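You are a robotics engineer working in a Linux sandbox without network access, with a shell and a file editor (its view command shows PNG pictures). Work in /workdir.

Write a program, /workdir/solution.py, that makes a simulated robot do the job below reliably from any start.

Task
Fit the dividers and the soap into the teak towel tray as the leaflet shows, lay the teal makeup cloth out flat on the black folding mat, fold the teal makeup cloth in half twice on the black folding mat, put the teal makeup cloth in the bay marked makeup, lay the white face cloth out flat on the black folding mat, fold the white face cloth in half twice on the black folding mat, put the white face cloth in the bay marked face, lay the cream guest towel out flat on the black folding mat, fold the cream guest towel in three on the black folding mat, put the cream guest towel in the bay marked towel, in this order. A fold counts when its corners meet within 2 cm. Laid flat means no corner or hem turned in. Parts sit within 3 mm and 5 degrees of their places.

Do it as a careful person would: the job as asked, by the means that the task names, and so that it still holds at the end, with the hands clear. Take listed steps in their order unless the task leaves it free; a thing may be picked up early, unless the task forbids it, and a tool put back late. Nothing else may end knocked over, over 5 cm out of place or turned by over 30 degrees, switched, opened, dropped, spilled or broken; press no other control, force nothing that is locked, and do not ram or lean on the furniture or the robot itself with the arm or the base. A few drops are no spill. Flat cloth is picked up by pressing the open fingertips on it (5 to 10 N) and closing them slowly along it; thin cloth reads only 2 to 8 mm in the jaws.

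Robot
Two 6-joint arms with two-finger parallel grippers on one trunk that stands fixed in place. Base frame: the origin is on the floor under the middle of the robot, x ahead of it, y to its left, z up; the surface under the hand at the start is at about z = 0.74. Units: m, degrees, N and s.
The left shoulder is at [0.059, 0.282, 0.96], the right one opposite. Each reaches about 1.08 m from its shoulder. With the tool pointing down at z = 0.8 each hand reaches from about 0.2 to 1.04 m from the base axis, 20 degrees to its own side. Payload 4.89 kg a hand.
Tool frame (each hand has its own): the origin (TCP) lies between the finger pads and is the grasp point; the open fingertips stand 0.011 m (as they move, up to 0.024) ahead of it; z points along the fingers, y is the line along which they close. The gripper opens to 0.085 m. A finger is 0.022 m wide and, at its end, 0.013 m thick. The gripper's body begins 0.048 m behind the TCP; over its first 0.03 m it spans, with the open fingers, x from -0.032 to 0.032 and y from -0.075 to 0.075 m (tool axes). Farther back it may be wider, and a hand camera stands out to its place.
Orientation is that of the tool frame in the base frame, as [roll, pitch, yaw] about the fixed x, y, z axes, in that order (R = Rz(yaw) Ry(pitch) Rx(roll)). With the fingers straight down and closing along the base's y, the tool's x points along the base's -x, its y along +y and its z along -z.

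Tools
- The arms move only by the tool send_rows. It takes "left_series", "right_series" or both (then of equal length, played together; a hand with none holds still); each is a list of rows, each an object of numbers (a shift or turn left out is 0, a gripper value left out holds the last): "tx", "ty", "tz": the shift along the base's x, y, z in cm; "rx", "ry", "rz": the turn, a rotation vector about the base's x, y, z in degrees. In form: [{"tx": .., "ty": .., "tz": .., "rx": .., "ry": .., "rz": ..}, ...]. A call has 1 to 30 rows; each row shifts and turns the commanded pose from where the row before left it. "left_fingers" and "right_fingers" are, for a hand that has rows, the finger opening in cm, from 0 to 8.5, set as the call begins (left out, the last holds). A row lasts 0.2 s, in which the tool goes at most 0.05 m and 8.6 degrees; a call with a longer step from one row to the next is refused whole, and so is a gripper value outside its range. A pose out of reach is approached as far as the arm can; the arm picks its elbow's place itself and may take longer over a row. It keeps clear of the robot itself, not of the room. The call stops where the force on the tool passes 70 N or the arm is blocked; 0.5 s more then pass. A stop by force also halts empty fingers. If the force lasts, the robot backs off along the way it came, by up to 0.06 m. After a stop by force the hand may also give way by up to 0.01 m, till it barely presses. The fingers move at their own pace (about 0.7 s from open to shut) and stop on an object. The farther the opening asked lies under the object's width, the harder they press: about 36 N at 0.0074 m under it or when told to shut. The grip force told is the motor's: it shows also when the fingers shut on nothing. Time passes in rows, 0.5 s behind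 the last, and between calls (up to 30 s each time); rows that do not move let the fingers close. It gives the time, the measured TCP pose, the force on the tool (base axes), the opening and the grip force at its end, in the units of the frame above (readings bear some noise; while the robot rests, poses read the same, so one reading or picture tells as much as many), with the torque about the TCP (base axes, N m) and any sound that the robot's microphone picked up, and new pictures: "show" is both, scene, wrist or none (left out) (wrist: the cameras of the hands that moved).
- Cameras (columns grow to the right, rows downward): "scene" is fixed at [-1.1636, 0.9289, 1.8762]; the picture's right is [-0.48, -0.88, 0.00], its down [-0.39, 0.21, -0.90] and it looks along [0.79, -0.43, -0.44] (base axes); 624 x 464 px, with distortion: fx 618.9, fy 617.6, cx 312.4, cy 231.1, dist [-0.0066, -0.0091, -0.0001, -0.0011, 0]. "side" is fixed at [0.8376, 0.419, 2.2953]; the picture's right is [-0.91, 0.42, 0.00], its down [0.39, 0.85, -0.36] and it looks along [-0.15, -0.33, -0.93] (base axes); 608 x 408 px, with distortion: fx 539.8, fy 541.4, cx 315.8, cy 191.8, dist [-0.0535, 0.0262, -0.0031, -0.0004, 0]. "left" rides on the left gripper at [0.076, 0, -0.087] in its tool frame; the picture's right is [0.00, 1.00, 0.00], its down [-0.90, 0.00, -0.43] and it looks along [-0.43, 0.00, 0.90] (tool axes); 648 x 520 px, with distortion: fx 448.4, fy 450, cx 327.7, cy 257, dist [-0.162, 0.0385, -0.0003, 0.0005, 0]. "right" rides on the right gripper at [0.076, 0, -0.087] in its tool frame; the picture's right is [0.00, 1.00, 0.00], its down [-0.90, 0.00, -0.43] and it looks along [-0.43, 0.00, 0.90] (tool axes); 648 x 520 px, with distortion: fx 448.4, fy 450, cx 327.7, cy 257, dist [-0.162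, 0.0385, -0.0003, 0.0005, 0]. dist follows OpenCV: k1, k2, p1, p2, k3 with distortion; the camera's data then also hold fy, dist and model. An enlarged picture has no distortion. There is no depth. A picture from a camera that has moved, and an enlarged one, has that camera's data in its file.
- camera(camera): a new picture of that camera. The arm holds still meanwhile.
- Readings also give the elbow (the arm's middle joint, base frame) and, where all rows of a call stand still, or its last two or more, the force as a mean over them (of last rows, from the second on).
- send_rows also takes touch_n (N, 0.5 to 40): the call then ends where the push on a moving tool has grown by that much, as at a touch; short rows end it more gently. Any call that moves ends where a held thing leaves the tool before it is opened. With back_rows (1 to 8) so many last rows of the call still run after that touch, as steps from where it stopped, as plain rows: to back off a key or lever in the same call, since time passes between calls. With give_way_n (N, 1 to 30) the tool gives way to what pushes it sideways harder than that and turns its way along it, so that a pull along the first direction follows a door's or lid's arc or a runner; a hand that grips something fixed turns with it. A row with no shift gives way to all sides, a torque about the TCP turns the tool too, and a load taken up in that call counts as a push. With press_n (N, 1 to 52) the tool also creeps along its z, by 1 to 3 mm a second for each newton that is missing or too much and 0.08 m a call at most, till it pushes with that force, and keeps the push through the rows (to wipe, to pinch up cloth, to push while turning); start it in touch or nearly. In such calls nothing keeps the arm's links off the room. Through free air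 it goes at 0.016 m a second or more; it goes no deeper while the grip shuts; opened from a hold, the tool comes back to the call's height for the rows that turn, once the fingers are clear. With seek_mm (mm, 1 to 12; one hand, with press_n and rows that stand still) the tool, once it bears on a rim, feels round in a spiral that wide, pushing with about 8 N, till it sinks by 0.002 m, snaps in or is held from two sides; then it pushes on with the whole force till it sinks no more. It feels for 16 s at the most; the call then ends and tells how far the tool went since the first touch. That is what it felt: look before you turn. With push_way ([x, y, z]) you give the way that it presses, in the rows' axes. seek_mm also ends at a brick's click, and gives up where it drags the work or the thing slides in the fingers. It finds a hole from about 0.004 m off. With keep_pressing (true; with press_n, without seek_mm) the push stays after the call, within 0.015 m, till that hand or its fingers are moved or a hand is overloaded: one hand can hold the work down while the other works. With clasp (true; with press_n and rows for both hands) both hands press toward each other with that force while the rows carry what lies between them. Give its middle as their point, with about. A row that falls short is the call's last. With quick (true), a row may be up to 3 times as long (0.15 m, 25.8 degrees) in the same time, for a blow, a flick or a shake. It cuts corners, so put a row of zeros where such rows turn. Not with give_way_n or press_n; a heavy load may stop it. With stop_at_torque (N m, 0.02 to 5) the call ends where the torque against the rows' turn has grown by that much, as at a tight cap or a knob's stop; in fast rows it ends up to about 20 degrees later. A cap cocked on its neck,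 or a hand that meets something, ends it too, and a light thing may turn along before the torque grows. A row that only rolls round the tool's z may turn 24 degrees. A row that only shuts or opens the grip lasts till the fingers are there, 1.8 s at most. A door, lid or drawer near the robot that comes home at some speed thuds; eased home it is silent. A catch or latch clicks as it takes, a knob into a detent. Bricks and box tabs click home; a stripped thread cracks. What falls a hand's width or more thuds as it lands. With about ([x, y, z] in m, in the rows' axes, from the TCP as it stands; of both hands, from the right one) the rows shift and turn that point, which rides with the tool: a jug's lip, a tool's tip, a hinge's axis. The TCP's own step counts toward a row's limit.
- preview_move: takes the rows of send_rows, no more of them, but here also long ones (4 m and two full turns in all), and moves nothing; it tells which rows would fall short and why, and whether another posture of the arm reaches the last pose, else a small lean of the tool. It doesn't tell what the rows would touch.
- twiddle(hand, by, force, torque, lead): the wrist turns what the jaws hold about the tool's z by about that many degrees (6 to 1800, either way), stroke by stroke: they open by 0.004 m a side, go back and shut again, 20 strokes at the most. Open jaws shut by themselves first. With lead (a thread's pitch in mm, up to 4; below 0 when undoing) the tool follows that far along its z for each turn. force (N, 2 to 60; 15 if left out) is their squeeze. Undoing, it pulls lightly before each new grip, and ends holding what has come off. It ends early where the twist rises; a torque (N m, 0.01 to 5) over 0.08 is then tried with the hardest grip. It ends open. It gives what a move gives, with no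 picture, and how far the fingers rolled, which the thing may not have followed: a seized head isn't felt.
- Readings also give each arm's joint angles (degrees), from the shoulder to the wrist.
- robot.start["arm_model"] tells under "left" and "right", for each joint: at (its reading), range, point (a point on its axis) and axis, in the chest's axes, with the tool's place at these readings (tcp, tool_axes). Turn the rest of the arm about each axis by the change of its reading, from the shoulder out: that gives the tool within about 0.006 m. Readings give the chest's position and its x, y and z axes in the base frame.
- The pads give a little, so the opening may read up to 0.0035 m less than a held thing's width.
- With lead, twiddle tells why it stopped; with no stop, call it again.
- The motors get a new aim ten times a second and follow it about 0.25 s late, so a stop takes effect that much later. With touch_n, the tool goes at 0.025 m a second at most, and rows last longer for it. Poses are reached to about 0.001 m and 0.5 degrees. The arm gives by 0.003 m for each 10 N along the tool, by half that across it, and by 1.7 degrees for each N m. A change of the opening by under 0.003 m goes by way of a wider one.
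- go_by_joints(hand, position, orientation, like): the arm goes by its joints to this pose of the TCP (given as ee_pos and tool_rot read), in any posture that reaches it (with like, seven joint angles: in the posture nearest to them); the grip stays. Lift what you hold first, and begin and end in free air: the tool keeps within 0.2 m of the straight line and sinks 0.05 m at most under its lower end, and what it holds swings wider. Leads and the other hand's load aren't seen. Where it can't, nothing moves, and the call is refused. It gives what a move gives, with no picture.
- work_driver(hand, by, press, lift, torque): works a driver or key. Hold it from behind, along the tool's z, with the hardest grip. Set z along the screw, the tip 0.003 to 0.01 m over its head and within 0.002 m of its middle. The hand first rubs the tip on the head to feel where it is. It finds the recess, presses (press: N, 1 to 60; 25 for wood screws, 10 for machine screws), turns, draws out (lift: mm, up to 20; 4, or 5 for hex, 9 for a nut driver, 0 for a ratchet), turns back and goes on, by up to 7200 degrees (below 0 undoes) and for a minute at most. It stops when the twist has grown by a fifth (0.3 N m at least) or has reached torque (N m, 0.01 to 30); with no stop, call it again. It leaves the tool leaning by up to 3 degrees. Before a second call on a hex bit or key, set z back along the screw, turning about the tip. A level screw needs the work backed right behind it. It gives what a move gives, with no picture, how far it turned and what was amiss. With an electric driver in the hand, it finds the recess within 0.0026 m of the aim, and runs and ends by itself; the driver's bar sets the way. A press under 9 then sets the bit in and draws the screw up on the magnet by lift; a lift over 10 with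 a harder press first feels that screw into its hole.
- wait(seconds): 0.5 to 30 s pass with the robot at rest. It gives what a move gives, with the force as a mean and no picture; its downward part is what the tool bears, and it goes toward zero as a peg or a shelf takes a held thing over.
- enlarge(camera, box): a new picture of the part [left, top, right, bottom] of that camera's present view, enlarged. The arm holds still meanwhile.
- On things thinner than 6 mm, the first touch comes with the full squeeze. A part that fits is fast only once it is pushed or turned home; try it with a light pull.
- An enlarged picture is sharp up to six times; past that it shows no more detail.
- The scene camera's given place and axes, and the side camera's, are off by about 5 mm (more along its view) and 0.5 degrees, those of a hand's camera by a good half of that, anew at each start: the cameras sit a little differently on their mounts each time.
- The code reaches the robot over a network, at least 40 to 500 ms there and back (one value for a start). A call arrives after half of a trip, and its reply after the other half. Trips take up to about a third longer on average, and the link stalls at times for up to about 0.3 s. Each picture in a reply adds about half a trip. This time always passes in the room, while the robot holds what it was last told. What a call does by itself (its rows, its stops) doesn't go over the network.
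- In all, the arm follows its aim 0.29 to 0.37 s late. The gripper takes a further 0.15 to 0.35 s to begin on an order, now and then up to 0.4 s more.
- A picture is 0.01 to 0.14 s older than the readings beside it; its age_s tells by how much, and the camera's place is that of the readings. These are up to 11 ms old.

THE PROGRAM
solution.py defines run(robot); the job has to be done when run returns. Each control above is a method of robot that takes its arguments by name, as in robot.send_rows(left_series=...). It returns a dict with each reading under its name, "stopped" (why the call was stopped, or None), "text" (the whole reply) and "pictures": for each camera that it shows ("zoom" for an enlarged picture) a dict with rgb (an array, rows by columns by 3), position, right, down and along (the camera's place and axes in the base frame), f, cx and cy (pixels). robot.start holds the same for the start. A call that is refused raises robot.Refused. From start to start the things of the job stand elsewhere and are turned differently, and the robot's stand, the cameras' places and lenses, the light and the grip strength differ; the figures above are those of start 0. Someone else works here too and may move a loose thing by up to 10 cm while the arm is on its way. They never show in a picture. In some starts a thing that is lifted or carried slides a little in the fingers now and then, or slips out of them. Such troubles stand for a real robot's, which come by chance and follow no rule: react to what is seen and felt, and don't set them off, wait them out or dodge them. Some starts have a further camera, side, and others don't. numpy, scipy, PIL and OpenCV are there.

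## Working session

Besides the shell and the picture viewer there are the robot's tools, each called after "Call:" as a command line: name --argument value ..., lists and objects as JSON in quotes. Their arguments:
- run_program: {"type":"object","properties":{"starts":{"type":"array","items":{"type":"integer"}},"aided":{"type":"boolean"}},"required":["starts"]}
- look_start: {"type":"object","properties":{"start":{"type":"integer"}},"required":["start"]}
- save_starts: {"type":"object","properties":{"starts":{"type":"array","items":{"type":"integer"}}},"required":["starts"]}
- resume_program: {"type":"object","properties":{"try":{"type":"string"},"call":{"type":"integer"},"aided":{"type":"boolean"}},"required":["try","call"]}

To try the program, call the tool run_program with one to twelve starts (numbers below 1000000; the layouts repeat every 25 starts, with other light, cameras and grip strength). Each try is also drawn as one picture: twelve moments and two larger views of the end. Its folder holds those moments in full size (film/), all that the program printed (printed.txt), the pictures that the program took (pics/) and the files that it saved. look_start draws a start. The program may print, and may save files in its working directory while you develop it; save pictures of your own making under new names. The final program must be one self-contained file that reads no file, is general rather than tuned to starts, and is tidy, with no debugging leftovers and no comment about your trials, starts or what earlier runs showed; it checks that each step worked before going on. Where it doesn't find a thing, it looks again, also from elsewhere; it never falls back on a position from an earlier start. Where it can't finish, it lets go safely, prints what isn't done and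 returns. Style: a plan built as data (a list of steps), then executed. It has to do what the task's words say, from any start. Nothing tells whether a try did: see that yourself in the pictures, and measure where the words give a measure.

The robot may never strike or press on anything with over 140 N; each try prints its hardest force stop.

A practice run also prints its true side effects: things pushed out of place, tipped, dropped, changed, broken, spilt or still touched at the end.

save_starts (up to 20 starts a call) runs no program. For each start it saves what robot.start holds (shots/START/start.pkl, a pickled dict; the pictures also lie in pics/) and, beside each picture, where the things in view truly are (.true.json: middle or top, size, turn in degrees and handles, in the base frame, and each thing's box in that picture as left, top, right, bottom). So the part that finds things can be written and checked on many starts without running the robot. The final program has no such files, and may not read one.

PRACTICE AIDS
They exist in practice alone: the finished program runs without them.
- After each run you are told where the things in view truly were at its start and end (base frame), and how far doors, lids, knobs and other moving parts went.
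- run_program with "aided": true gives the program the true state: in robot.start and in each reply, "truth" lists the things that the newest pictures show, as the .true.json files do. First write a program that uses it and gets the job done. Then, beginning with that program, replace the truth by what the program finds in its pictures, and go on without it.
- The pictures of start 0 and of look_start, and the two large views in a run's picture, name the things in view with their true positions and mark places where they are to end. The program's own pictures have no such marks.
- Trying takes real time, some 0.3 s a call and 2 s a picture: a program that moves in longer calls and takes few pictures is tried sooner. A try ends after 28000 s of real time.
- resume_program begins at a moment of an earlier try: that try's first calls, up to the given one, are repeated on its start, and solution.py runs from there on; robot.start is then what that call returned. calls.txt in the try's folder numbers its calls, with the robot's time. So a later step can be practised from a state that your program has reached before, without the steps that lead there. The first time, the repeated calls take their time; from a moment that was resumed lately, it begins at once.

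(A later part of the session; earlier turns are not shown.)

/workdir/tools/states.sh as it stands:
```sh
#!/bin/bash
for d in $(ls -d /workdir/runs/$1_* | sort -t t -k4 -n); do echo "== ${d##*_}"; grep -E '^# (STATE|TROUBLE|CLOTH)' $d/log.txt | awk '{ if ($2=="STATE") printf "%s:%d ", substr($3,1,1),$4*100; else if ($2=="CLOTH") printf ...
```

Call:
run_program --starts '[0,1,2,3,4,6,7,9,11,14,15,19]' --aided true

```text
start 0: the program ran to its end; ended at 937 s after 443 calls; force stops 0; side effects: none; picture: runs/023_start0/film.png
truly, at the start (base frame, m): long divider middle [0.901, -0.446, 0.767], turned -89.0 degrees; short divider middle [0.868, -0.424, 0.767], turned -89.0 degrees; green bath soap middle [0.828, -0.15, 0.755], turned 159.0 degrees; teal makeup cloth middle [0.508, 0.282, 0.755]; black folding mat top [0.595, -0.07, 0.743], turned -90.0 degrees; bay marked makeup top [0.729, -0.374, 0.746], turned -90.0 degrees; white face cloth middle [0.751, 0.317, 0.758]; bay marked face top [0.547, -0.374, 0.746], turned -90.0 degrees; cream guest towel middle [0.825, 0.059, 0.76]; bay marked towel top [0.669, -0.532, 0.746], turned -90.0 degrees; teak towel tray middle [0.638, -0.45, 0.766], turned -90.0 degrees; slotted beech block middle [0.885, -0.367, 0.75], turned -89.0 degrees; slotted beech block middle [0.887, -0.482, 0.75], turned -89.0 degrees
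truly, at the end (base frame, m): long divider middle [0.637, -0.451, 0.769], turned 180.0 degrees; short divider middle [0.637, -0.372, 0.769], turned -90.0 degrees; green bath soap middle [0.828, -0.15, 0.755], turned 159.0 degrees; teal makeup cloth middle [0.73, -0.382, 0.761]; black folding mat top [0.595, -0.07, 0.743], turned -90.0 degrees; bay marked makeup top [0.728, -0.372, 0.746], turned -90.0 degrees; white face cloth middle [0.551, -0.371, 0.756]; bay marked face top [0.546, -0.372, 0.746], turned -90.0 degrees; cream guest towel middle [0.675, -0.525, 0.752]; bay marked towel top [0.668, -0.53, 0.746], turned -90.0 degrees; teak towel tray middle [0.637, -0.448, 0.766], turned -90.0 degrees

start 1: the program ran to its end; ended at 1199 s after 554 calls; force stops 0; side effects: none; picture: runs/023_start1/film.png
truly, at the start (base frame, m): long divider middle [0.947, -0.036, 0.767], turned -84.0 degrees; short divider middle [0.912, -0.017, 0.767], turned -84.0 degrees; green bath soap middle [0.877, 0.241, 0.755], turned 9.0 degrees; teal makeup cloth middle [0.594, 0.628, 0.759]; black folding mat top [0.645, 0.28, 0.743], turned -90.0 degrees; white face cloth middle [0.841, 0.695, 0.757]; cream guest towel middle [0.88, 0.415, 0.762]; bay marked towel top [0.719, -0.182, 0.746], turned -90.0 degrees
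truly, at the end (base frame, m): long divider middle [0.687, -0.104, 0.769], turned -180.0 degrees; short divider middle [0.687, -0.024, 0.769], turned -90.0 degrees; green bath soap middle [0.877, 0.241, 0.755], turned 9.0 degrees; teal makeup cloth middle [0.779, -0.028, 0.754]; black folding mat top [0.645, 0.28, 0.743], turned -90.0 degrees; bay marked makeup top [0.778, -0.025, 0.746], turned -90.0 degrees; white face cloth middle [0.6, -0.022, 0.758]; bay marked face top [0.596, -0.025, 0.746], turned -90.0 degrees; cream guest towel middle [0.727, -0.184, 0.755]; bay marked towel top [0.718, -0.183, 0.746], turned -90.0 degrees; teak towel tray middle [0.687, -0.101, 0.766], turned -90.0 degrees

start 2: the program ran to its end; ended at 1307 s after 593 calls; force stops 0; side effects: none; picture: runs/023_start2/film.png
truly, at the start (base frame, m): long divider middle [0.968, -0.569, 0.767], turned -79.0 degrees; short divider middle [0.932, -0.554, 0.767], turned -79.0 degrees; green bath soap middle [0.867, -0.261, 0.755], turned -63.0 degrees; teal makeup cloth middle [0.553, 0.125, 0.761]; black folding mat top [0.645, -0.22, 0.743], turned -90.0 degrees; bay marked makeup top [0.779, -0.524, 0.746], turned -90.0 degrees; white face cloth middle [0.806, 0.23, 0.758]; bay marked face top [0.597, -0.524, 0.746], turned -90.0 degrees; cream guest towel middle [0.932, -0.119, 0.759]; bay marked towel top [0.719, -0.682, 0.746], turned -90.0 degrees; teak towel tray middle [0.688, -0.6, 0.766], turned -90.0 degrees; slotted beech block middle [0.938, -0.494, 0.75], turned -79.0 degrees
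truly, at the end (base frame, m): long divider middle [0.687, -0.602, 0.769], turned 180.0 degrees; short divider middle [0.688, -0.523, 0.769], turned -90.0 degrees; green bath soap middle [0.867, -0.261, 0.755], turned -63.0 degrees; teal makeup cloth middle [0.784, -0.524, 0.753]; black folding mat top [0.645, -0.22, 0.743], turned -90.0 degrees; bay marked makeup top [0.778, -0.524, 0.746], turned -90.0 degrees; white face cloth middle [0.602, -0.522, 0.756]; bay marked face top [0.596, -0.524, 0.746], turned -90.0 degrees; cream guest towel middle [0.725, -0.685, 0.753]; bay marked towel top [0.718, -0.682, 0.746], turned -90.0 degrees; teak towel tray middle [0.687, -0.6, 0.766], turned -90.0 degrees; slotted beech block middle [0.961, -0.606, 0.75], turned -79.0 degrees; slotted beech block middle [0.938, -0.494, 0.75], turned -79.0 degrees; leaflet middle [1.125, -0.688, 0.873], turned -90.0 degrees
Stopping: the job has taken too long

start 3: the program ran to its end; ended at 1311 s after 534 calls; force stops 0; side effects: none; picture: runs/023_start3/film.png
truly, at the start (base frame, m): long divider middle [0.898, -0.253, 0.767], turned -85.0 degrees; short divider middle [0.864, -0.234, 0.767], turned -85.0 degrees; green bath soap middle [0.834, -0.032, 0.755], turned 99.0 degrees; teal makeup cloth middle [0.535, 0.361, 0.762]; black folding mat top [0.595, 0.03, 0.743], turned -90.0 degrees; bay marked makeup top [0.729, -0.274, 0.746], turned -90.0 degrees; white face cloth middle [0.764, 0.385, 0.759]; bay marked face top [0.547, -0.274, 0.746], turned -90.0 degrees; cream guest towel middle [0.896, 0.097, 0.763]; bay marked towel top [0.669, -0.432, 0.746], turned -90.0 degrees
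truly, at the end (base frame, m): long divider middle [0.636, -0.349, 0.769], turned 180.0 degrees; short divider middle [0.636, -0.27, 0.769], turned -90.0 degrees; green bath soap middle [0.834, -0.032, 0.755], turned 99.0 degrees; teal makeup cloth middle [0.61, 0.03, 0.75]; black folding mat top [0.595, 0.03, 0.743], turned -90.0 degrees; bay marked makeup top [0.727, -0.271, 0.746], turned -90.0 degrees; white face cloth middle [0.764, 0.385, 0.759]; bay marked face top [0.545, -0.271, 0.746], turned -90.0 degrees; cream guest towel middle [0.658, -0.427, 0.755]; bay marked towel top [0.667, -0.429, 0.746], turned -90.0 degrees; slotted beech block middle [0.878, -0.175, 0.75], turned -85.0 degrees; slotted beech block middle [0.888, -0.289, 0.75], turned -85.0 degrees; teak towel tray middle [0.636, -0.347, 0.766], turned -90.0 degrees
1127 s, failed: fold the teal makeup cloth in half again: st
1134 s, failed: fold the teal makeup cloth in half again: fo
Stopping: the job has taken too long

start 4: the program ran to its end; ended at 1135 s after 464 calls; force stops 0; side effects: none; picture: runs/023_start4/film.png
truly, at the start (base frame, m): long divider middle [0.959, -0.332, 0.767], turned -95.0 degrees; short divider middle [0.928, -0.307, 0.767], turned -95.0 degrees; green bath soap middle [0.916, -0.094, 0.755], turned -21.0 degrees; teal makeup cloth middle [0.65, 0.279, 0.76]; black folding mat top [0.645, -0.07, 0.743], turned -90.0 degrees; bay marked makeup top [0.779, -0.374, 0.746], turned -90.0 degrees; white face cloth middle [0.827, 0.335, 0.757]; bay marked face top [0.597, -0.374, 0.746], turned -90.0 degrees; cream guest towel middle [0.924, 0.012, 0.763]; bay marked towel top [0.719, -0.532, 0.746], turned -90.0 degrees
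truly, at the end (base frame, m): long divider middle [0.687, -0.452, 0.769], turned -180.0 degrees; short divider middle [0.687, -0.373, 0.769], turned -90.0 degrees; green bath soap middle [0.916, -0.094, 0.755], turned -21.0 degrees; teal makeup cloth middle [0.784, -0.373, 0.76]; black folding mat top [0.645, -0.07, 0.743], turned -90.0 degrees; bay marked makeup top [0.778, -0.373, 0.746], turned -90.0 degrees; white face cloth middle [0.602, -0.373, 0.753]; bay marked face top [0.596, -0.373, 0.746], turned -90.0 degrees; cream guest towel middle [0.714, -0.539, 0.752]; bay marked towel top [0.718, -0.531, 0.746], turned -90.0 degrees; teak towel tray middle [0.687, -0.449, 0.766], turned -90.0 degrees

start 6: the program ran to its end; ended at 1307 s after 503 calls; force stops 0; side effects: none; picture: runs/023_start6/film.png
truly, at the start (base frame, m): long divider middle [0.944, -0.377, 0.767], turned -94.0 degrees; short divider middle [0.913, -0.352, 0.767], turned -94.0 degrees; green bath soap middle [0.877, -0.075, 0.755], turned -100.0 degrees; teal makeup cloth middle [0.617, 0.408, 0.761]; black folding mat top [0.645, 0.03, 0.743], turned -90.0 degrees; bay marked makeup top [0.779, -0.274, 0.746], turned -90.0 degrees; white face cloth middle [0.805, 0.369, 0.759]; bay marked face top [0.597, -0.274, 0.746], turned -90.0 degrees; cream guest towel middle [0.955, 0.13, 0.76]; bay marked towel top [0.719, -0.432, 0.746], turned -90.0 degrees; teak towel tray middle [0.688, -0.35, 0.766], turned -90.0 degrees
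truly, at the end (base frame, m): long divider middle [0.682, -0.343, 0.769], turned -180.0 degrees; short divider middle [0.681, -0.263, 0.769], turned -90.0 degrees; green bath soap middle [0.877, -0.075, 0.755], turned -100.0 degrees; teal makeup cloth middle [0.773, -0.26, 0.756]; black folding mat top [0.645, 0.03, 0.743], turned -90.0 degrees; bay marked makeup top [0.773, -0.264, 0.746], turned -90.0 degrees; white face cloth middle [0.585, -0.282, 0.762]; bay marked face top [0.591, -0.264, 0.746], turned -90.0 degrees; cream guest towel middle [0.664, 0.034, 0.745]; bay marked towel top [0.713, -0.422, 0.746], turned -90.0 degrees; teak towel tray middle [0.682, -0.34, 0.766], turned -90.0 degrees
131 s, failed: fit the short divider: the short divider is n
Stopping: the job has taken too long

start 7: the program ran to its end; ended at 1327 s after 497 calls; force stops 2, the hardest at 70 N; side effects: none; picture: runs/023_start7/film.png
truly, at the start (base frame, m): long divider middle [0.872, -0.356, 0.767], turned -84.0 degrees; short divider middle [0.837, -0.337, 0.767], turned -84.0 degrees; green bath soap middle [0.826, -0.032, 0.755], turned 64.0 degrees; teal makeup cloth middle [0.482, 0.301, 0.762]; black folding mat top [0.545, -0.02, 0.743], turned -90.0 degrees; bay marked makeup top [0.679, -0.324, 0.746], turned -90.0 degrees; white face cloth middle [0.743, 0.357, 0.757]; bay marked face top [0.497, -0.324, 0.746], turned -90.0 degrees; cream guest towel middle [0.834, 0.099, 0.758]; bay marked towel top [0.619, -0.482, 0.746], turned -90.0 degrees; teak towel tray middle [0.588, -0.4, 0.766], turned -90.0 degrees; slotted beech block middle [0.849, -0.278, 0.75], turned -84.0 degrees; slotted beech block middle [0.861, -0.392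, 0.75], turned -84.0 degrees; leaflet middle [1.02, -0.419, 0.873], turned -90.0 degrees
truly, at the end (base frame, m): long divider middle [0.588, -0.402, 0.769], turned 180.0 degrees; short divider middle [0.588, -0.323, 0.769], turned -90.0 degrees; green bath soap middle [0.826, -0.032, 0.755], turned 64.0 degrees; teal makeup cloth middle [0.537, -0.004, 0.747]; black folding mat top [0.545, -0.02, 0.743], turned -90.0 degrees; bay marked makeup top [0.679, -0.323, 0.746], turned -90.0 degrees; white face cloth middle [0.743, 0.357, 0.757]; bay marked face top [0.497, -0.323, 0.746], turned -90.0 degrees; cream guest towel middle [0.627, -0.479, 0.756]; bay marked towel top [0.619, -0.481, 0.746], turned -90.0 degrees; teak towel tray middle [0.588, -0.399, 0.766], turned -90.0 degrees
Stopping: the job has taken too long

start 9: the program ran to its end; ended at 1070 s after 477 calls; force stops 0; side effects: none; picture: runs/023_start9/film.png
truly, at the start (base frame, m): long divider middle [0.945, -0.203, 0.767], turned -88.0 degrees; short divider middle [0.911, -0.181, 0.767], turned -88.0 degrees; green bath soap middle [0.923, 0.038, 0.755], turned 105.0 degrees; teal makeup cloth middle [0.593, 0.381, 0.763]; black folding mat top [0.645, 0.08, 0.743], turned -90.0 degrees; bay marked makeup top [0.779, -0.224, 0.746], turned -90.0 degrees; white face cloth middle [0.789, 0.493, 0.757]; bay marked face top [0.597, -0.224, 0.746], turned -90.0 degrees; cream guest towel middle [0.902, 0.222, 0.757]; bay marked towel top [0.719, -0.382, 0.746], turned -90.0 degrees; teak towel tray middle [0.688, -0.3, 0.766], turned -90.0 degrees; slotted beech block middle [0.931, -0.238, 0.75], turned -88.0 degrees; slotted beech block middle [0.927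, -0.123, 0.75], turned -88.0 degrees
truly, at the end (base frame, m): long divider middle [0.686, -0.311, 0.769], turned -179.0 degrees; short divider middle [0.684, -0.233, 0.769], turned -89.0 degrees; green bath soap middle [0.923, 0.038, 0.755], turned 105.0 degrees; teal makeup cloth middle [0.781, -0.228, 0.756]; black folding mat top [0.645, 0.08, 0.743], turned -90.0 degrees; bay marked makeup top [0.776, -0.231, 0.746], turned -89.0 degrees; white face cloth middle [0.594, -0.234, 0.757]; bay marked face top [0.594, -0.235, 0.746], turned -89.0 degrees; cream guest towel middle [0.708, -0.397, 0.755]; bay marked towel top [0.719, -0.39, 0.746], turned -89.0 degrees; teak towel tray middle [0.686, -0.309, 0.766], turned -89.0 degrees

start 11: the program ran to its end; ended at 1209 s after 530 calls; force stops 0; side effects: none; picture: runs/023_start11/film.png
truly, at the start (base frame, m): long divider middle [0.793, -0.446, 0.767], turned -96.0 degrees; short divider middle [0.762, -0.42, 0.767], turned -96.0 degrees; green bath soap middle [0.728, -0.086, 0.755], turned 26.0 degrees; teal makeup cloth middle [0.46, 0.265, 0.76]; black folding mat top [0.495, -0.07, 0.743], turned -90.0 degrees; bay marked makeup top [0.629, -0.374, 0.746], turned -90.0 degrees; white face cloth middle [0.692, 0.322, 0.757]; bay marked face top [0.447, -0.374, 0.746], turned -90.0 degrees; cream guest towel middle [0.764, 0.028, 0.759]; bay marked towel top [0.569, -0.532, 0.746], turned -90.0 degrees; teak towel tray middle [0.538, -0.45, 0.766], turned -90.0 degrees; slotted beech block middle [0.786, -0.365, 0.75], turned -96.0 degrees; slotted beech block middle [0.774, -0.479, 0.75], turned -96.0 degrees; leaflet middle [0.959, -0.536, 0.873], turned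 -87.0 degrees
truly, at the end (base frame, m): long divider middle [0.537, -0.451, 0.769], turned -180.0 degrees; short divider middle [0.536, -0.372, 0.769], turned -90.0 degrees; green bath soap middle [0.72, -0.105, 0.755], turned 30.0 degrees; teal makeup cloth middle [0.627, -0.376, 0.757]; black folding mat top [0.495, -0.07, 0.743], turned -90.0 degrees; bay marked makeup top [0.628, -0.372, 0.746], turned -90.0 degrees; white face cloth middle [0.449, -0.369, 0.754]; bay marked face top [0.446, -0.372, 0.746], turned -90.0 degrees; cream guest towel middle [0.578, -0.534, 0.751]; bay marked towel top [0.568, -0.53, 0.746], turned -90.0 degrees; teak towel tray middle [0.537, -0.448, 0.766], turned -90.0 degrees

start 14: the program ran to its end; ended at 1306 s after 555 calls; force stops 0; side effects: none; picture: runs/023_start14/film.png
truly, at the start (base frame, m): long divider middle [0.989, -0.509, 0.767], turned -89.0 degrees; short divider middle [0.955, -0.488, 0.767], turned -89.0 degrees; green bath soap middle [0.936, -0.248, 0.755], turned -87.0 degrees; teal makeup cloth middle [0.655, 0.215, 0.758]; black folding mat top [0.695, -0.17, 0.743], turned -90.0 degrees; bay marked makeup top [0.829, -0.474, 0.746], turned -90.0 degrees; white face cloth middle [0.864, 0.162, 0.758]; bay marked face top [0.647, -0.474, 0.746], turned -90.0 degrees; cream guest towel middle [0.955, -0.108, 0.759]; bay marked towel top [0.769, -0.632, 0.746], turned -90.0 degrees
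truly, at the end (base frame, m): long divider middle [0.734, -0.552, 0.769], turned 180.0 degrees; short divider middle [0.734, -0.473, 0.769], turned -90.0 degrees; green bath soap middle [0.936, -0.248, 0.755], turned -87.0 degrees; teal makeup cloth middle [0.826, -0.472, 0.755]; black folding mat top [0.695, -0.17, 0.743], turned -90.0 degrees; bay marked makeup top [0.826, -0.472, 0.746], turned -90.0 degrees; white face cloth middle [0.676, -0.137, 0.746]; bay marked face top [0.644, -0.472, 0.746], turned -90.0 degrees; cream guest towel middle [0.757, -0.631, 0.752]; bay marked towel top [0.766, -0.63, 0.746], turned -90.0 degrees; teak towel tray middle [0.735, -0.548, 0.766], turned -90.0 degrees; slotted beech block middle [0.982, -0.544, 0.75], turned -88.0 degrees
Stopping: the job has taken too long

start 15: the program ran to its end; ended at 723 s after 341 calls; force stops 1, the hardest at 70 N; side effects: none; picture: runs/023_start15/film.png
truly, at the start (base frame, m): long divider middle [0.993, -0.556, 0.763], turned -91.0 degrees; short divider middle [0.912, -0.418, 0.767], turned -91.0 degrees; green bath soap middle [0.903, -0.241, 0.755], turned 96.0 degrees; teal makeup cloth middle [0.599, 0.184, 0.765]; black folding mat top [0.645, -0.12, 0.743], turned -90.0 degrees; bay marked makeup top [0.779, -0.424, 0.746], turned -90.0 degrees; white face cloth middle [0.795, 0.26, 0.76]; bay marked face top [0.597, -0.424, 0.746], turned -90.0 degrees; cream guest towel middle [0.924, -0.009, 0.758]; bay marked towel top [0.719, -0.582, 0.746], turned -90.0 degrees; teak towel tray middle [0.688, -0.5, 0.766], turned -90.0 degrees
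truly, at the end (base frame, m): long divider middle [0.684, -0.502, 0.769], turned -180.0 degrees; short divider middle [0.684, -0.423, 0.769], turned -90.0 degrees; green bath soap middle [0.903, -0.241, 0.755], turned 96.0 degrees; teal makeup cloth middle [0.654, -0.16, 0.76]; black folding mat top [0.645, -0.12, 0.743], turned -90.0 degrees; bay marked makeup top [0.775, -0.423, 0.746], turned -90.0 degrees; white face cloth middle [0.795, 0.26, 0.76]; bay marked face top [0.593, -0.423, 0.746], turned -90.0 degrees; cream guest towel middle [0.924, -0.009, 0.758]; bay marked towel top [0.716, -0.581, 0.746], turned -90.0 degrees; teak towel tray middle [0.685, -0.499, 0.766], turned -90.0 degrees; slotted beech block middle [0.932, -0.361, 0.75], turned -91.0 degrees
Stopping: the teal makeup cloth can't be lifted

start 19: the program ran to its end; ended at 1168 s after 515 calls; force stops 0; side effects: none; picture: runs/023_start19/film.png
truly, at the start (base frame, m): long divider middle [0.961, -0.215, 0.767], turned -88.0 degrees; short divider middle [0.927, -0.194, 0.767], turned -88.0 degrees; green bath soap middle [0.855, 0.039, 0.755], turned -180.0 degrees; teal makeup cloth middle [0.587, 0.401, 0.761]; black folding mat top [0.645, 0.08, 0.743], turned -90.0 degrees; bay marked makeup top [0.779, -0.224, 0.746], turned -90.0 degrees; white face cloth middle [0.83, 0.45, 0.757]; bay marked face top [0.597, -0.224, 0.746], turned -90.0 degrees; cream guest towel middle [0.924, 0.197, 0.764]; bay marked towel top [0.719, -0.382, 0.746], turned -90.0 degrees
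truly, at the end (base frame, m): long divider middle [0.684, -0.321, 0.769], turned 178.0 degrees; short divider middle [0.686, -0.242, 0.769], turned -92.0 degrees; green bath soap middle [0.856, 0.039, 0.755], turned -179.0 degrees; teal makeup cloth middle [0.783, -0.242, 0.755]; black folding mat top [0.645, 0.08, 0.743], turned -90.0 degrees; bay marked makeup top [0.777, -0.246, 0.746], turned -92.0 degrees; white face cloth middle [0.592, -0.242, 0.757]; bay marked face top [0.595, -0.24, 0.746], turned -92.0 degrees; cream guest towel middle [0.708, -0.403, 0.752]; bay marked towel top [0.712, -0.402, 0.746], turned -92.0 degrees; teak towel tray middle [0.683, -0.319, 0.766], turned -92.0 degrees
```

```bash
cd /workdir; for s in 0 1 2 3 4 6 7 9 11 14 15 19; do echo "=== $s"; grep -E '^# (P |REJECT|OVER|VAR|EXC)' runs/023_start$s/log.txt | grep -v -E 'done: (fit|find|take)' | cut -c3-170; done
```

```text
=== 0
P 357 s, done: lay the cream guest towel out flat (8 moves, sides 250, 327, 241, 313 mm, corners rounded by 1, 3, 2, 1 mm, 97 % of its area)
P 398 s, done: fold the cream guest towel in three (sides 248, 117, 249, 107 mm)
P 443 s, done: put the cream guest towel in its bay (sides 236, 117, 242, 103 mm)
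P 580 s, done: lay the teal makeup cloth out flat (6 moves, sides 247, 243, 244, 241 mm, corners rounded by 1, 5, 4, 8 mm, 95 % of its area)
VAR {'FOLD_BRUSH': 0.012}
P 619 s, done: fold the teal makeup cloth in half (sides 250, 125, 240, 125 mm)
OVER 0 [20.607 10.228] [131.56  127.818 117.693 126.968] [-80.003  39.791]
OVER 1 [-2.736  8.529] [120.491 127.263 122.071 124.257] [-69.174  43.31 ]
OVER 2 [-3.257  9.993] [117.955 126.982 125.442 123.743] [-69.406  43.67 ]
P 671 s, done: fold the teal makeup cloth in half again (ends -3, 10 mm apart, sides 118, 127, 125, 124 mm)
P 708 s, done: put the teal makeup cloth in its bay (sides 118, 126, 107, 122 mm)
P 798 s, done: lay the white face cloth out flat (3 moves, sides 241, 242, 246, 247 mm, corners rounded by 0, 2, 3, 4 mm, 96 % of its area)
VAR {'FOLD_BRUSH': 0.0105}
P 840 s, done: fold the white face cloth in half (sides 248, 123, 240, 124 mm)
OVER 0 [17.888  8.795] [129.207 121.19  129.059 130.604] [-72.682  38.646]
OVER 1 [-5.691  9.623] [129.58  123.852 133.91  126.588] [-64.118  42.037]
OVER 2 [-1.831  9.651] [127.554 126.585 136.367 125.286] [-63.904  41.397]
P 890 s, done: fold the white face cloth in half again (ends -2, 10 mm apart, sides 128, 127, 136, 125 mm)
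P 934 s, done: put the white face cloth in its bay (sides 118, 120, 122, 123 mm)
=== 1
P 347 s, done: lay the teal makeup cloth out flat (8 moves, sides 238, 243, 244, 242 mm, corners rounded by 5, 5, 5, 2 mm, 94 % of its area)
VAR {'FOLD_BRUSH': 0.008}
P 382 s, done: fold the teal makeup cloth in half (sides 243, 124, 250, 123 mm)
OVER 0 [16.934  1.73 ] [131.377 129.841 121.381 125.716] [-74.683 -28.533]
OVER 1 [-9.318  0.831] [129.314 129.307 120.899 123.796] [-67.591 -26.326]
OVER 2 [-2.895  2.444] [126.887 131.149 120.863 123.236] [-69.373 -26.997]
P 431 s, done: fold the teal makeup cloth in half again (ends -3, 2 mm apart, sides 127, 131, 121, 123 mm)
REJECT in its bay, its sides are 128, 122, 117, 125 mm and its layers 22 mm apart
P 469 s, done: put the teal makeup cloth in its bay
P 771 s, done: lay the white face cloth out flat (11 moves, sides 242, 246, 239, 247 mm, corners rounded by 5, 3, 4, 3 mm, 95 % of its area)
VAR {'FOLD_BRUSH': 0.0115}
P 799 s, done: fold the white face cloth in half (sides 248, 126, 245, 123 mm)
OVER 0 [ 7.336 -6.922] [129.923 124.851 125.189 125.861] [-66.72  -31.755]
REJECT folded, its sides are 130, 124, 126, 127 mm and its layers 22 mm apart
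P 829 s, done: fold the white face cloth in half again (ends 7, -7 mm apart, sides 130, 125, 125, 126 mm)
REJECT folded, its sides are 130, 124, 125, 126 mm and its layers 22 mm apart
P 869 s, done: put the white face cloth in its bay (sides 126, 137, 107, 119 mm)
P 1116 s, done: lay the cream guest towel out flat (9 moves, sides 241, 315, 246, 314 mm, corners rounded by 2, 3, 7, 0 mm, 95 % of its area)
P 1152 s, done: fold the cream guest towel in three (sides 252, 121, 253, 100 mm)
REJECT folded, its sides are 252, 122, 253, 101 mm and its layers 9 mm apart
REJECT in its bay, its sides are 202, 131, 238, 104 mm and its layers 15 mm apart
P 1196 s, done: put the cream guest towel in its bay
=== 2
P 394 s, done: lay the teal makeup cloth out flat (10 moves, sides 242, 248, 249, 242 mm, corners rounded by 6, 0, 5, 8 mm, 97 % of its area)
VAR {'FOLD_BRUSH': 0.01}
P 431 s, done: fold the teal makeup cloth in half (sides 246, 119, 250, 125 mm)
OVER 0 [ 5.405 11.347] [123.657 125.006 136.174 124.231] [-70.442  58.795]
OVER 1 [-0.626 -1.31 ] [124.497 127.218 129.272 121.778] [-65.846  58.319]
REJECT folded, its sides are 124, 127, 130, 122 mm and its layers 25 mm apart
P 482 s, done: fold the teal makeup cloth in half again (ends -1, -1 mm apart, sides 124, 127, 129, 122 mm)
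REJECT folded, its sides are 124, 127, 130, 122 mm and its layers 25 mm apart
P 522 s, done: put the teal makeup cloth in its bay (sides 113, 124, 123, 120 mm)
P 777 s, done: lay the white face cloth out flat (10 moves, sides 238, 244, 248, 243 mm, corners rounded by 1, 6, 2, 0 mm, 95 % of its area)
VAR {'FOLD_BRUSH': 0.012}
P 814 s, done: fold the white face cloth in half (sides 246, 122, 249, 125 mm)
OVER 0 [14.893 11.709] [127.206 121.316 129.932 126.355] [-78.432  57.832]
OVER 1 [0.078 6.184] [121.551 125.335 131.03  124.104] [-69.396  58.086]
P 862 s, done: fold the white face cloth in half again (ends 0, 6 mm apart, sides 122, 125, 131, 124 mm)
REJECT in its bay, its sides are 58, 129, 156, 148 mm and its layers 4 mm apart
P 908 s, done: put the white face cloth in its bay
P 1220 s, done: lay the cream guest towel out flat (11 moves, sides 239, 326, 239, 319 mm, corners rounded by 1, 10, 5, 1 mm, 96 % of its area)
P 1254 s, done: fold the cream guest towel in three (sides 250, 118, 247, 110 mm)
P 1303 s, done: put the cream guest towel in its bay (sides 244, 120, 238, 111 mm)
P Stopping: the job has taken too long
=== 3
P 702 s, done: lay the cream guest towel out flat (19 moves, sides 244, 319, 237, 326 mm, corners rounded by 1, 9, 4, 5 mm, 96 % of its area)
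REJECT folded, its sides are 244, 126, 245, 102 mm and its layers 7 mm apart
P 745 s, done: fold the cream guest towel in three (sides 244, 126, 245, 102 mm)
REJECT folded, its sides are 244, 126, 245, 102 mm and its layers 7 mm apart
P 793 s, done: put the cream guest towel in its bay (sides 245, 120, 229, 112 mm)
P 1041 s, done: lay the teal makeup cloth out flat (9 moves, sides 239, 240, 247, 245 mm, corners rounded by 4, 8, 1, 4 mm, 95 % of its area)
VAR {'FOLD_BRUSH': 0.0105}
P 1086 s, done: fold the teal makeup cloth in half (sides 248, 125, 245, 115 mm)
OVER 0 [20.79  15.529] [131.298 122.436 123.84  129.842] [-81.463   1.791]
P 1127 s, failed: fold the teal makeup cloth in half again: stopped in row 1 (left hand): the arm was blocked (hand on the other arm); the commanded pose is now the mea
REJECT folded once, its sides are 131, 123, 122, 129 mm
P 1134 s, failed: fold the teal makeup cloth in half again: folded once, its sides are 131, 123, 122, 129 mm
P Stopping: the job has taken too long
P Not done: lay the teal makeup cloth out flat; fold the teal makeup cloth in half; fold the teal makeup cloth in half again; put the teal makeup cloth in its bay; lay 
=== 4
P 364 s, done: lay the teal makeup cloth out flat (7 moves, sides 240, 247, 246, 245 mm, corners rounded by 3, 1, 6, 0 mm, 96 % of its area)
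VAR {'FOLD_BRUSH': 0.0115}
P 411 s, done: fold the teal makeup cloth in half (sides 245, 123, 246, 125 mm)
OVER 0 [4.097 9.005] [122.019 126.673 127.96  127.426] [-70.281  39.764]
OVER 1 [ 2.804 -1.194] [124.26  131.966 122.651 124.439] [-65.677  39.374]
P 469 s, done: fold the teal makeup cloth in half again (ends 3, -1 mm apart, sides 124, 132, 123, 124 mm)
REJECT folded, its sides are 125, 132, 123, 125 mm and its layers 21 mm apart
REJECT in its bay, its sides are 91, 130, 130, 121 mm and its layers 16 mm apart
P 512 s, done: put the teal makeup cloth in its bay
P 616 s, done: lay the white face cloth out flat (3 moves, sides 245, 244, 247, 239 mm, corners rounded by 1, 6, 3, 5 mm, 95 % of its area)
VAR {'FOLD_BRUSH': 0.01}
P 658 s, done: fold the white face cloth in half (sides 250, 125, 245, 123 mm)
OVER 0 [15.182 22.379] [127.007 124.018 127.909 126.886] [-82.186  40.625]
OVER 1 [2.654 3.53 ] [120.647 123.022 124.417 126.824] [-69.15   40.339]
P 715 s, done: fold the white face cloth in half again (ends 3, 4 mm apart, sides 121, 123, 124, 127 mm)
P 757 s, done: put the white face cloth in its bay (sides 111, 118, 102, 125 mm)
P 1042 s, done: lay the cream guest towel out flat (9 moves, sides 248, 329, 243, 320 mm, corners rounded by 3, 5, 5, 2 mm, 98 % of its area)
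P 1079 s, done: fold the cream guest towel in three (sides 248, 109, 249, 110 mm)
P 1131 s, done: put the cream guest towel in its bay (sides 240, 112, 232, 104 mm)
=== 6
P 131 s, failed: fit the short divider: the short divider is not between the fingers
P 458 s, done: lay the teal makeup cloth out flat (7 moves, sides 242, 243, 247, 248 mm, corners rounded by 4, 1, 1, 2 mm, 97 % of its area)
VAR {'FOLD_BRUSH': 0.012}
P 509 s, done: fold the teal makeup cloth in half (sides 249, 122, 242, 121 mm)
OVER 0 [6.96  8.717] [132.722 127.793 125.913 126.072] [-70.597   2.607]
OVER 1 [-2.708 -2.569] [125.754 128.922 124.915 123.581] [-66.046   2.745]
REJECT folded, its sides are 126, 129, 125, 124 mm and its layers 21 mm apart
P 559 s, done: fold the teal makeup cloth in half again (ends -3, -3 mm apart, sides 126, 129, 125, 124 mm)
P 604 s, done: put the teal makeup cloth in its bay (sides 116, 129, 105, 118 mm)
P 766 s, done: lay the white face cloth out flat (5 moves, sides 246, 240, 243, 247 mm, corners rounded by 0, 2, 0, 1 mm, 96 % of its area)
VAR {'FOLD_BRUSH': 0.0105}
P 808 s, done: fold the white face cloth in half (sides 252, 125, 248, 124 mm)
OVER 0 [23.881 32.114] [124.136 121.657 137.094 128.663] [-92.35   -0.365]
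OVER 1 [ 8.273 15.693] [122.062 127.45  141.266 120.802] [-75.768  -0.291]
OVER 2 [ 6.719 -7.564] [121.227 125.516 131.568 121.204] [-71.573  -1.056]
P 879 s, done: fold the white face cloth in half again (ends 7, -8 mm apart, sides 121, 126, 132, 121 mm)
REJECT in its bay, its sides are 76, 136, 166, 136 mm and its layers 21 mm apart
P 924 s, done: put the white face cloth in its bay
P Stopping: the job has taken too long
P Not done: lay the cream guest towel out flat; fold the cream guest towel in three; put the cream guest towel in its bay; take the hands clear
=== 7
P    stopped in row 1 (left hand): the force on the tool passed its limit at 70 N (the readings are from after the stop); the commanded pose is now the measured one
P    stopped in row 1 (left hand): the force on the tool passed its limit at 70 N (the readings are from after the stop); the commanded pose is now the measured one
P 926 s, done: lay the cream guest towel out flat (26 moves, sides 242, 323, 241, 322 mm, corners rounded by 2, 10, 3, 6 mm, 96 % of its area)
P 969 s, done: fold the cream guest towel in three (sides 254, 105, 248, 110 mm)
P 1021 s, done: put the cream guest towel in its bay (sides 239, 114, 236, 105 mm)
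P 1271 s, done: lay the teal makeup cloth out flat (8 moves, sides 245, 243, 242, 243 mm, corners rounded by 2, 4, 3, 1 mm, 95 % of its area)
VAR {'FOLD_BRUSH': 0.008}
P 1321 s, done: fold the teal makeup cloth in half (sides 250, 119, 257, 124 mm)
P Stopping: the job has taken too long
P Not done: fold the teal makeup cloth in half again; put the teal makeup cloth in its bay; lay the white face cloth out flat; fold the white face cloth in half; fold t
=== 9
P 229 s, done: lay the teal makeup cloth out flat (3 moves, sides 238, 241, 248, 240 mm, corners rounded by 3, 2, 7, 1 mm, 94 % of its area)
VAR {'FOLD_BRUSH': 0.01}
P 267 s, done: fold the teal makeup cloth in half (sides 246, 123, 246, 125 mm)
OVER 0 [17.581  6.971] [137.591 126.209 124.913 125.366] [-73.936 -18.93 ]
OVER 1 [-5.802 -2.508] [127.929 126.414 125.261 126.933] [-65.384 -17.123]
REJECT folded, its sides are 128, 126, 125, 127 mm and its layers 28 mm apart
P 306 s, done: fold the teal makeup cloth in half again (ends -6, -3 mm apart, sides 128, 126, 125, 127 mm)
REJECT folded, its sides are 128, 126, 125, 127 mm and its layers 27 mm apart
P 344 s, done: put the teal makeup cloth in its bay (sides 116, 123, 113, 128 mm)
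P 498 s, done: lay the white face cloth out flat (6 moves, sides 250, 249, 242, 243 mm, corners rounded by 4, 4, 1, 3 mm, 97 % of its area)
VAR {'FOLD_BRUSH': 0.012}
P 530 s, done: fold the white face cloth in half (sides 250, 121, 250, 124 mm)
OVER 0 [-5.847 17.79 ] [114.108 122.587 130.429 129.554] [-72.75  -18.242]
OVER 1 [0.091 2.119] [116.796 127.286 125.214 125.995] [-68.376 -20.599]
P 575 s, done: fold the white face cloth in half again (ends 0, 2 mm apart, sides 117, 127, 125, 126 mm)
P 613 s, done: put the white face cloth in its bay (sides 112, 130, 102, 122 mm)
P 980 s, done: lay the cream guest towel out flat (12 moves, sides 238, 313, 249, 322 mm, corners rounded by 7, 1, 0, 8 mm, 96 % of its area)
P 1022 s, done: fold the cream guest towel in three (sides 254, 110, 250, 106 mm)
P 1067 s, done: put the cream guest towel in its bay (sides 226, 116, 241, 104 mm)
=== 11
P 256 s, done: lay the teal makeup cloth out flat (4 moves, sides 248, 245, 244, 245 mm, corners rounded by 4, 1, 4, 3 mm, 97 % of its area)
VAR {'FOLD_BRUSH': 0.0105}
P 300 s, done: fold the teal makeup cloth in half (sides 244, 126, 254, 124 mm)
OVER 0 [4.015 7.819] [125.389 126.282 137.691 128.826] [-69.808  38.772]
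REJECT folded, its sides are 126, 126, 138, 129 mm and its layers 27 mm apart
P 337 s, done: fold the teal makeup cloth in half again (ends 4, 8 mm apart, sides 125, 126, 138, 129 mm)
REJECT folded, its sides are 126, 126, 137, 129 mm and its layers 27 mm apart
P 377 s, done: put the teal makeup cloth in its bay (sides 116, 134, 119, 119 mm)
P    stopped in row 17 (right hand): the held thing left the tool; the commanded pose is now the measured one
P 523 s, done: lay the white face cloth out flat (5 moves, sides 247, 240, 243, 245 mm, corners rounded by 8, 1, 3, 2 mm, 96 % of its area)
VAR {'FOLD_BRUSH': 0.008}
P 565 s, done: fold the white face cloth in half (sides 247, 124, 245, 123 mm)
OVER 0 [23.443 16.439] [133.399 125.36  124.57  125.056] [-84.599  42.226]
OVER 1 [-5.789  1.368] [127.569 126.862 119.593 123.769] [-68.096  40.664]
REJECT folded, its sides are 128, 127, 119, 124 mm and its layers 28 mm apart
P 611 s, done: fold the white face cloth in half again (ends -6, 1 mm apart, sides 128, 127, 120, 124 mm)
REJECT folded, its sides are 128, 127, 119, 124 mm and its layers 27 mm apart
REJECT in its bay, its sides are 122, 122, 116, 119 mm and its layers 29 mm apart
P 650 s, done: put the white face cloth in its bay
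P    an arm fell short of its aim
P 1119 s, done: lay the cream guest towel out flat (17 moves, sides 246, 327, 248, 324 mm, corners rounded by 2, 8, 1, 7 mm, 99 % of its area)
P 1159 s, done: fold the cream guest towel in three (sides 249, 111, 252, 116 mm)
P 1206 s, done: put the cream guest towel in its bay (sides 241, 117, 235, 115 mm)
=== 14
P    stopped in row 3 (right hand): the held thing left the tool; the commanded pose is now the measured one
P 594 s, done: lay the cream guest towel out flat (16 moves, sides 240, 323, 244, 326 mm, corners rounded by 6, 0, 4, 9 mm, 97 % of its area)
P 631 s, done: fold the cream guest towel in three (sides 255, 108, 248, 109 mm)
P 676 s, done: put the cream guest towel in its bay (sides 238, 106, 235, 110 mm)
P 841 s, done: lay the teal makeup cloth out flat (6 moves, sides 247, 247, 248, 243 mm, corners rounded by 3, 4, 5, 3 mm, 98 % of its area)
VAR {'FOLD_BRUSH': 0.0115}
P 880 s, done: fold the teal makeup cloth in half (sides 249, 124, 254, 120 mm)
OVER 0 [0.429 8.016] [123.712 123.356 135.886 127.603] [-66.722  58.7  ]
OVER 1 [ -1.22  -13.265] [122.417 125.615 135.138 123.564] [-63.099  58.463]
OVER 2 [ 1.    -1.869] [124.185 126.404 131.298 123.158] [-65.657  58.414]
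REJECT folded, its sides are 124, 127, 132, 123 mm and its layers 30 mm apart
P 931 s, done: fold the teal makeup cloth in half again (ends 1, -2 mm apart, sides 124, 126, 131, 123 mm)
REJECT folded, its sides are 124, 126, 131, 123 mm and its layers 29 mm apart
REJECT in its bay, its sides are 111, 122, 136, 120 mm and its layers 30 mm apart
P 980 s, done: put the teal makeup cloth in its bay
P    stopped in row 6 (right hand): the held thing left the tool; the commanded pose is now the measured one
P Stopping: the job has taken too long
P Not done: lay the white face cloth out flat; fold the white face cloth in half; fold the white face cloth in half again; put the white face cloth in its bay; take the
=== 15
P    stopped in row 5 (right hand): the held thing left the tool; the commanded pose is now the measured one
P    stopped in row 6 (right hand): the held thing left the tool; the commanded pose is now the measured one
P    stopped in row 6 (right hand): the held thing left the tool; the commanded pose is now the measured one
P    stopped in row 5 (right hand): the force on the tool passed its limit at 70 N (the readings are from after the stop); the commanded pose is now the measured one
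P    stopped in row 5 (right hand): the held thing left the tool; the commanded pose is now the measured one
P    stopped in row 6 (right hand): the held thing left the tool; the commanded pose is now the measured one
P    stopped in row 8 (left hand): the held thing left the tool; the commanded pose is now the measured one
P    an arm fell short of its aim
P    stopped in row 13 (left hand): the held thing left the tool; the commanded pose is now the measured one
P    stopped in row 8 (left hand): the held thing left the tool; the commanded pose is now the measured one
P Stopping: the teal makeup cloth can't be lifted
P Not done: lay the teal makeup cloth out flat; fold the teal makeup cloth in half; fold the teal makeup cloth in half again; put the teal makeup cloth in its bay; lay 
=== 19
P 329 s, done: lay the teal makeup cloth out flat (7 moves, sides 244, 244, 246, 244 mm, corners rounded by 9, 2, 1, 4 mm, 96 % of its area)
VAR {'FOLD_BRUSH': 0.008}
P 370 s, done: fold the teal makeup cloth in half (sides 250, 128, 244, 117 mm)
OVER 0 [-2.349  3.78 ] [130.626 127.416 120.764 129.132] [-69.109 -16.982]
P 402 s, done: fold the teal makeup cloth in half again (ends -2, 4 mm apart, sides 131, 127, 121, 129 mm)
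P 442 s, done: put the teal makeup cloth in its bay (sides 122, 123, 113, 120 mm)
P 734 s, done: lay the white face cloth out flat (10 moves, sides 241, 238, 241, 248 mm, corners rounded by 3, 6, 4, 7 mm, 94 % of its area)
VAR {'FOLD_BRUSH': 0.0115}
P 770 s, done: fold the white face cloth in half (sides 246, 124, 242, 123 mm)
OVER 0 [7.658 4.125] [128.924 129.147 122.152 124.204] [-70.411 -16.966]
P 804 s, done: fold the white face cloth in half again (ends 8, 4 mm apart, sides 129, 129, 122, 124 mm)
P 846 s, done: put the white face cloth in its bay (sides 101, 126, 112, 118 mm)
P    an arm fell short of its aim
P 1079 s, done: lay the cream guest towel out flat (8 moves, sides 243, 317, 249, 325 mm, corners rounded by 2, 1, 4, 3 mm, 98 % of its area)
REJECT folded, its sides are 247, 130, 251, 105 mm and its layers 22 mm apart
P 1120 s, done: fold the cream guest towel in three (sides 247, 130, 251, 105 mm)
REJECT folded, its sides are 247, 130, 250, 105 mm and its layers 22 mm apart
P 1164 s, done: put the cream guest towel in its bay (sides 239, 122, 241, 103 mm)
```

```bash
cd /workdir; bash tools/states.sh 023
```

```text
== start0

cream: N:23 d:31 p:51 w:87 w:91 w:92 w:93 w:96 w:97 
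teal: N:30 d:36 p:52 p:89 w:95 m:95 m:95 
white: N:32 d:48 p:64 w:96 
== start1

teal: N:24 d:24 w:33 p:44 p:61 w:69 w:88 w:94 m:94 
white: N:35 d:55 p:50 w:94 w:89 w:95 w:96 w:95 w:95 w:97 w:95 m:95 
cream: N:23 d:30 p:38 p:65 w:97 w:97 w:93 w:89 w:94 m:95 
== start11

teal: N:27 d:39 p:51 w:89 w:97 
white: N:33 d:47 p:73 p:31 p:54 w:95 
cream: N:29 N:29 d:32 s:35 p:25 d:41 p:65 p:61 p:46 p:79 w:92 w:97 m:98 m:98 w:96 m:96 w:98 m:99 
== start14

cream: N:24 d:23 p:48 p:45 p:54 p:51 w:41 p:48 p:68 p:74 p:78 w:70 w:95 m:95 w:95 w:97 m:97 
teal: N:23 d:26 p:53 p:56 p:76 w:78 w:97 
white: N:33 d:28 p:50 p:81 w:89 w:40 p:28 p:32 s:40 w:83 w:92 
== start15

teal: N:21 d:31 p:51 p:64 w:94 m:93 w:96 m:97 w:95 w:95 m:95 w:90 w:70 w:46 w:38 w:28 w:25 w:19 w:18 w:24 w:40 
== start19

teal: N:27 d:36 p:57 w:94 w:88 w:90 w:91 w:95 
white: N:35 d:46 p:68 w:67 w:91 w:96 m:97 m:97 w:85 w:84 w:94 
cream: N:24 d:19 d:36 w:39 p:82 p:82 p:80 p:88 w:97 
== start2

teal: N:27 d:29 p:48 p:43 p:59 w:82 w:90 m:91 w:93 m:96 m:96 
white: N:34 d:45 p:51 w:95 w:83 w:95 m:97 m:97 w:94 w:95 m:95 
cream: N:27 d:29 d:28 d:27 d:35 p:45 d:48 p:63 w:92 w:85 p:85 w:95 
== start3

cream: N:25 d:19 d:32 p:55 p:29 w:35 p:66 p:63 p:59 p:71 w:92 m:95 m:95 w:94 w:91 w:96 m:97 w:98 m:99 w:96 
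teal: N:28 d:33 p:49 p:79 w:78 w:92 w:95 w:90 w:94 m:95 
teal: N:25 p:37 p:55 w:41 s:54 
== start4

teal: N:32 d:28 d:40 s:44 w:94 w:94 m:95 m:96 
white: N:34 d:46 p:62 w:95 
cream: N:24 d:43 w:53 p:55 w:92 w:95 w:97 w:96 m:96 m:98 
== start6

teal: N:22 d:28 p:35 w:42 p:53 w:93 w:89 w:96 
white: N:30 d:39 p:56 w:93 w:91 w:96 
cream: N:26 d:35 p:64 w:89 p:61 w:81 p:71 w:94 w:93 w:97 w:96 
== start7

cream: N:27 d:33 s:44 p:36 s:43 d:34 s:39 d:32 s:36 d:30 s:29 s:28 d:31 s:30 s:30 d:26 s:33 d:33 p:52 p:50 p:63 w:90 w:89 w:94 m:96 w:94 w:96 
teal: N:27 d:23 p:30 d:29 d:40 p:60 p:58 p:68 w:95 
== start9

teal: N:26 d:27 p:54 w:93 
white: N:32 d:44 p:79 w:95 w:96 m:97 m:97 
cream: N:29 d:37 w:54 p:62 p:85 w:93 w:93 w:92 p:73 w:78 w:85 w:93 w:96 
```

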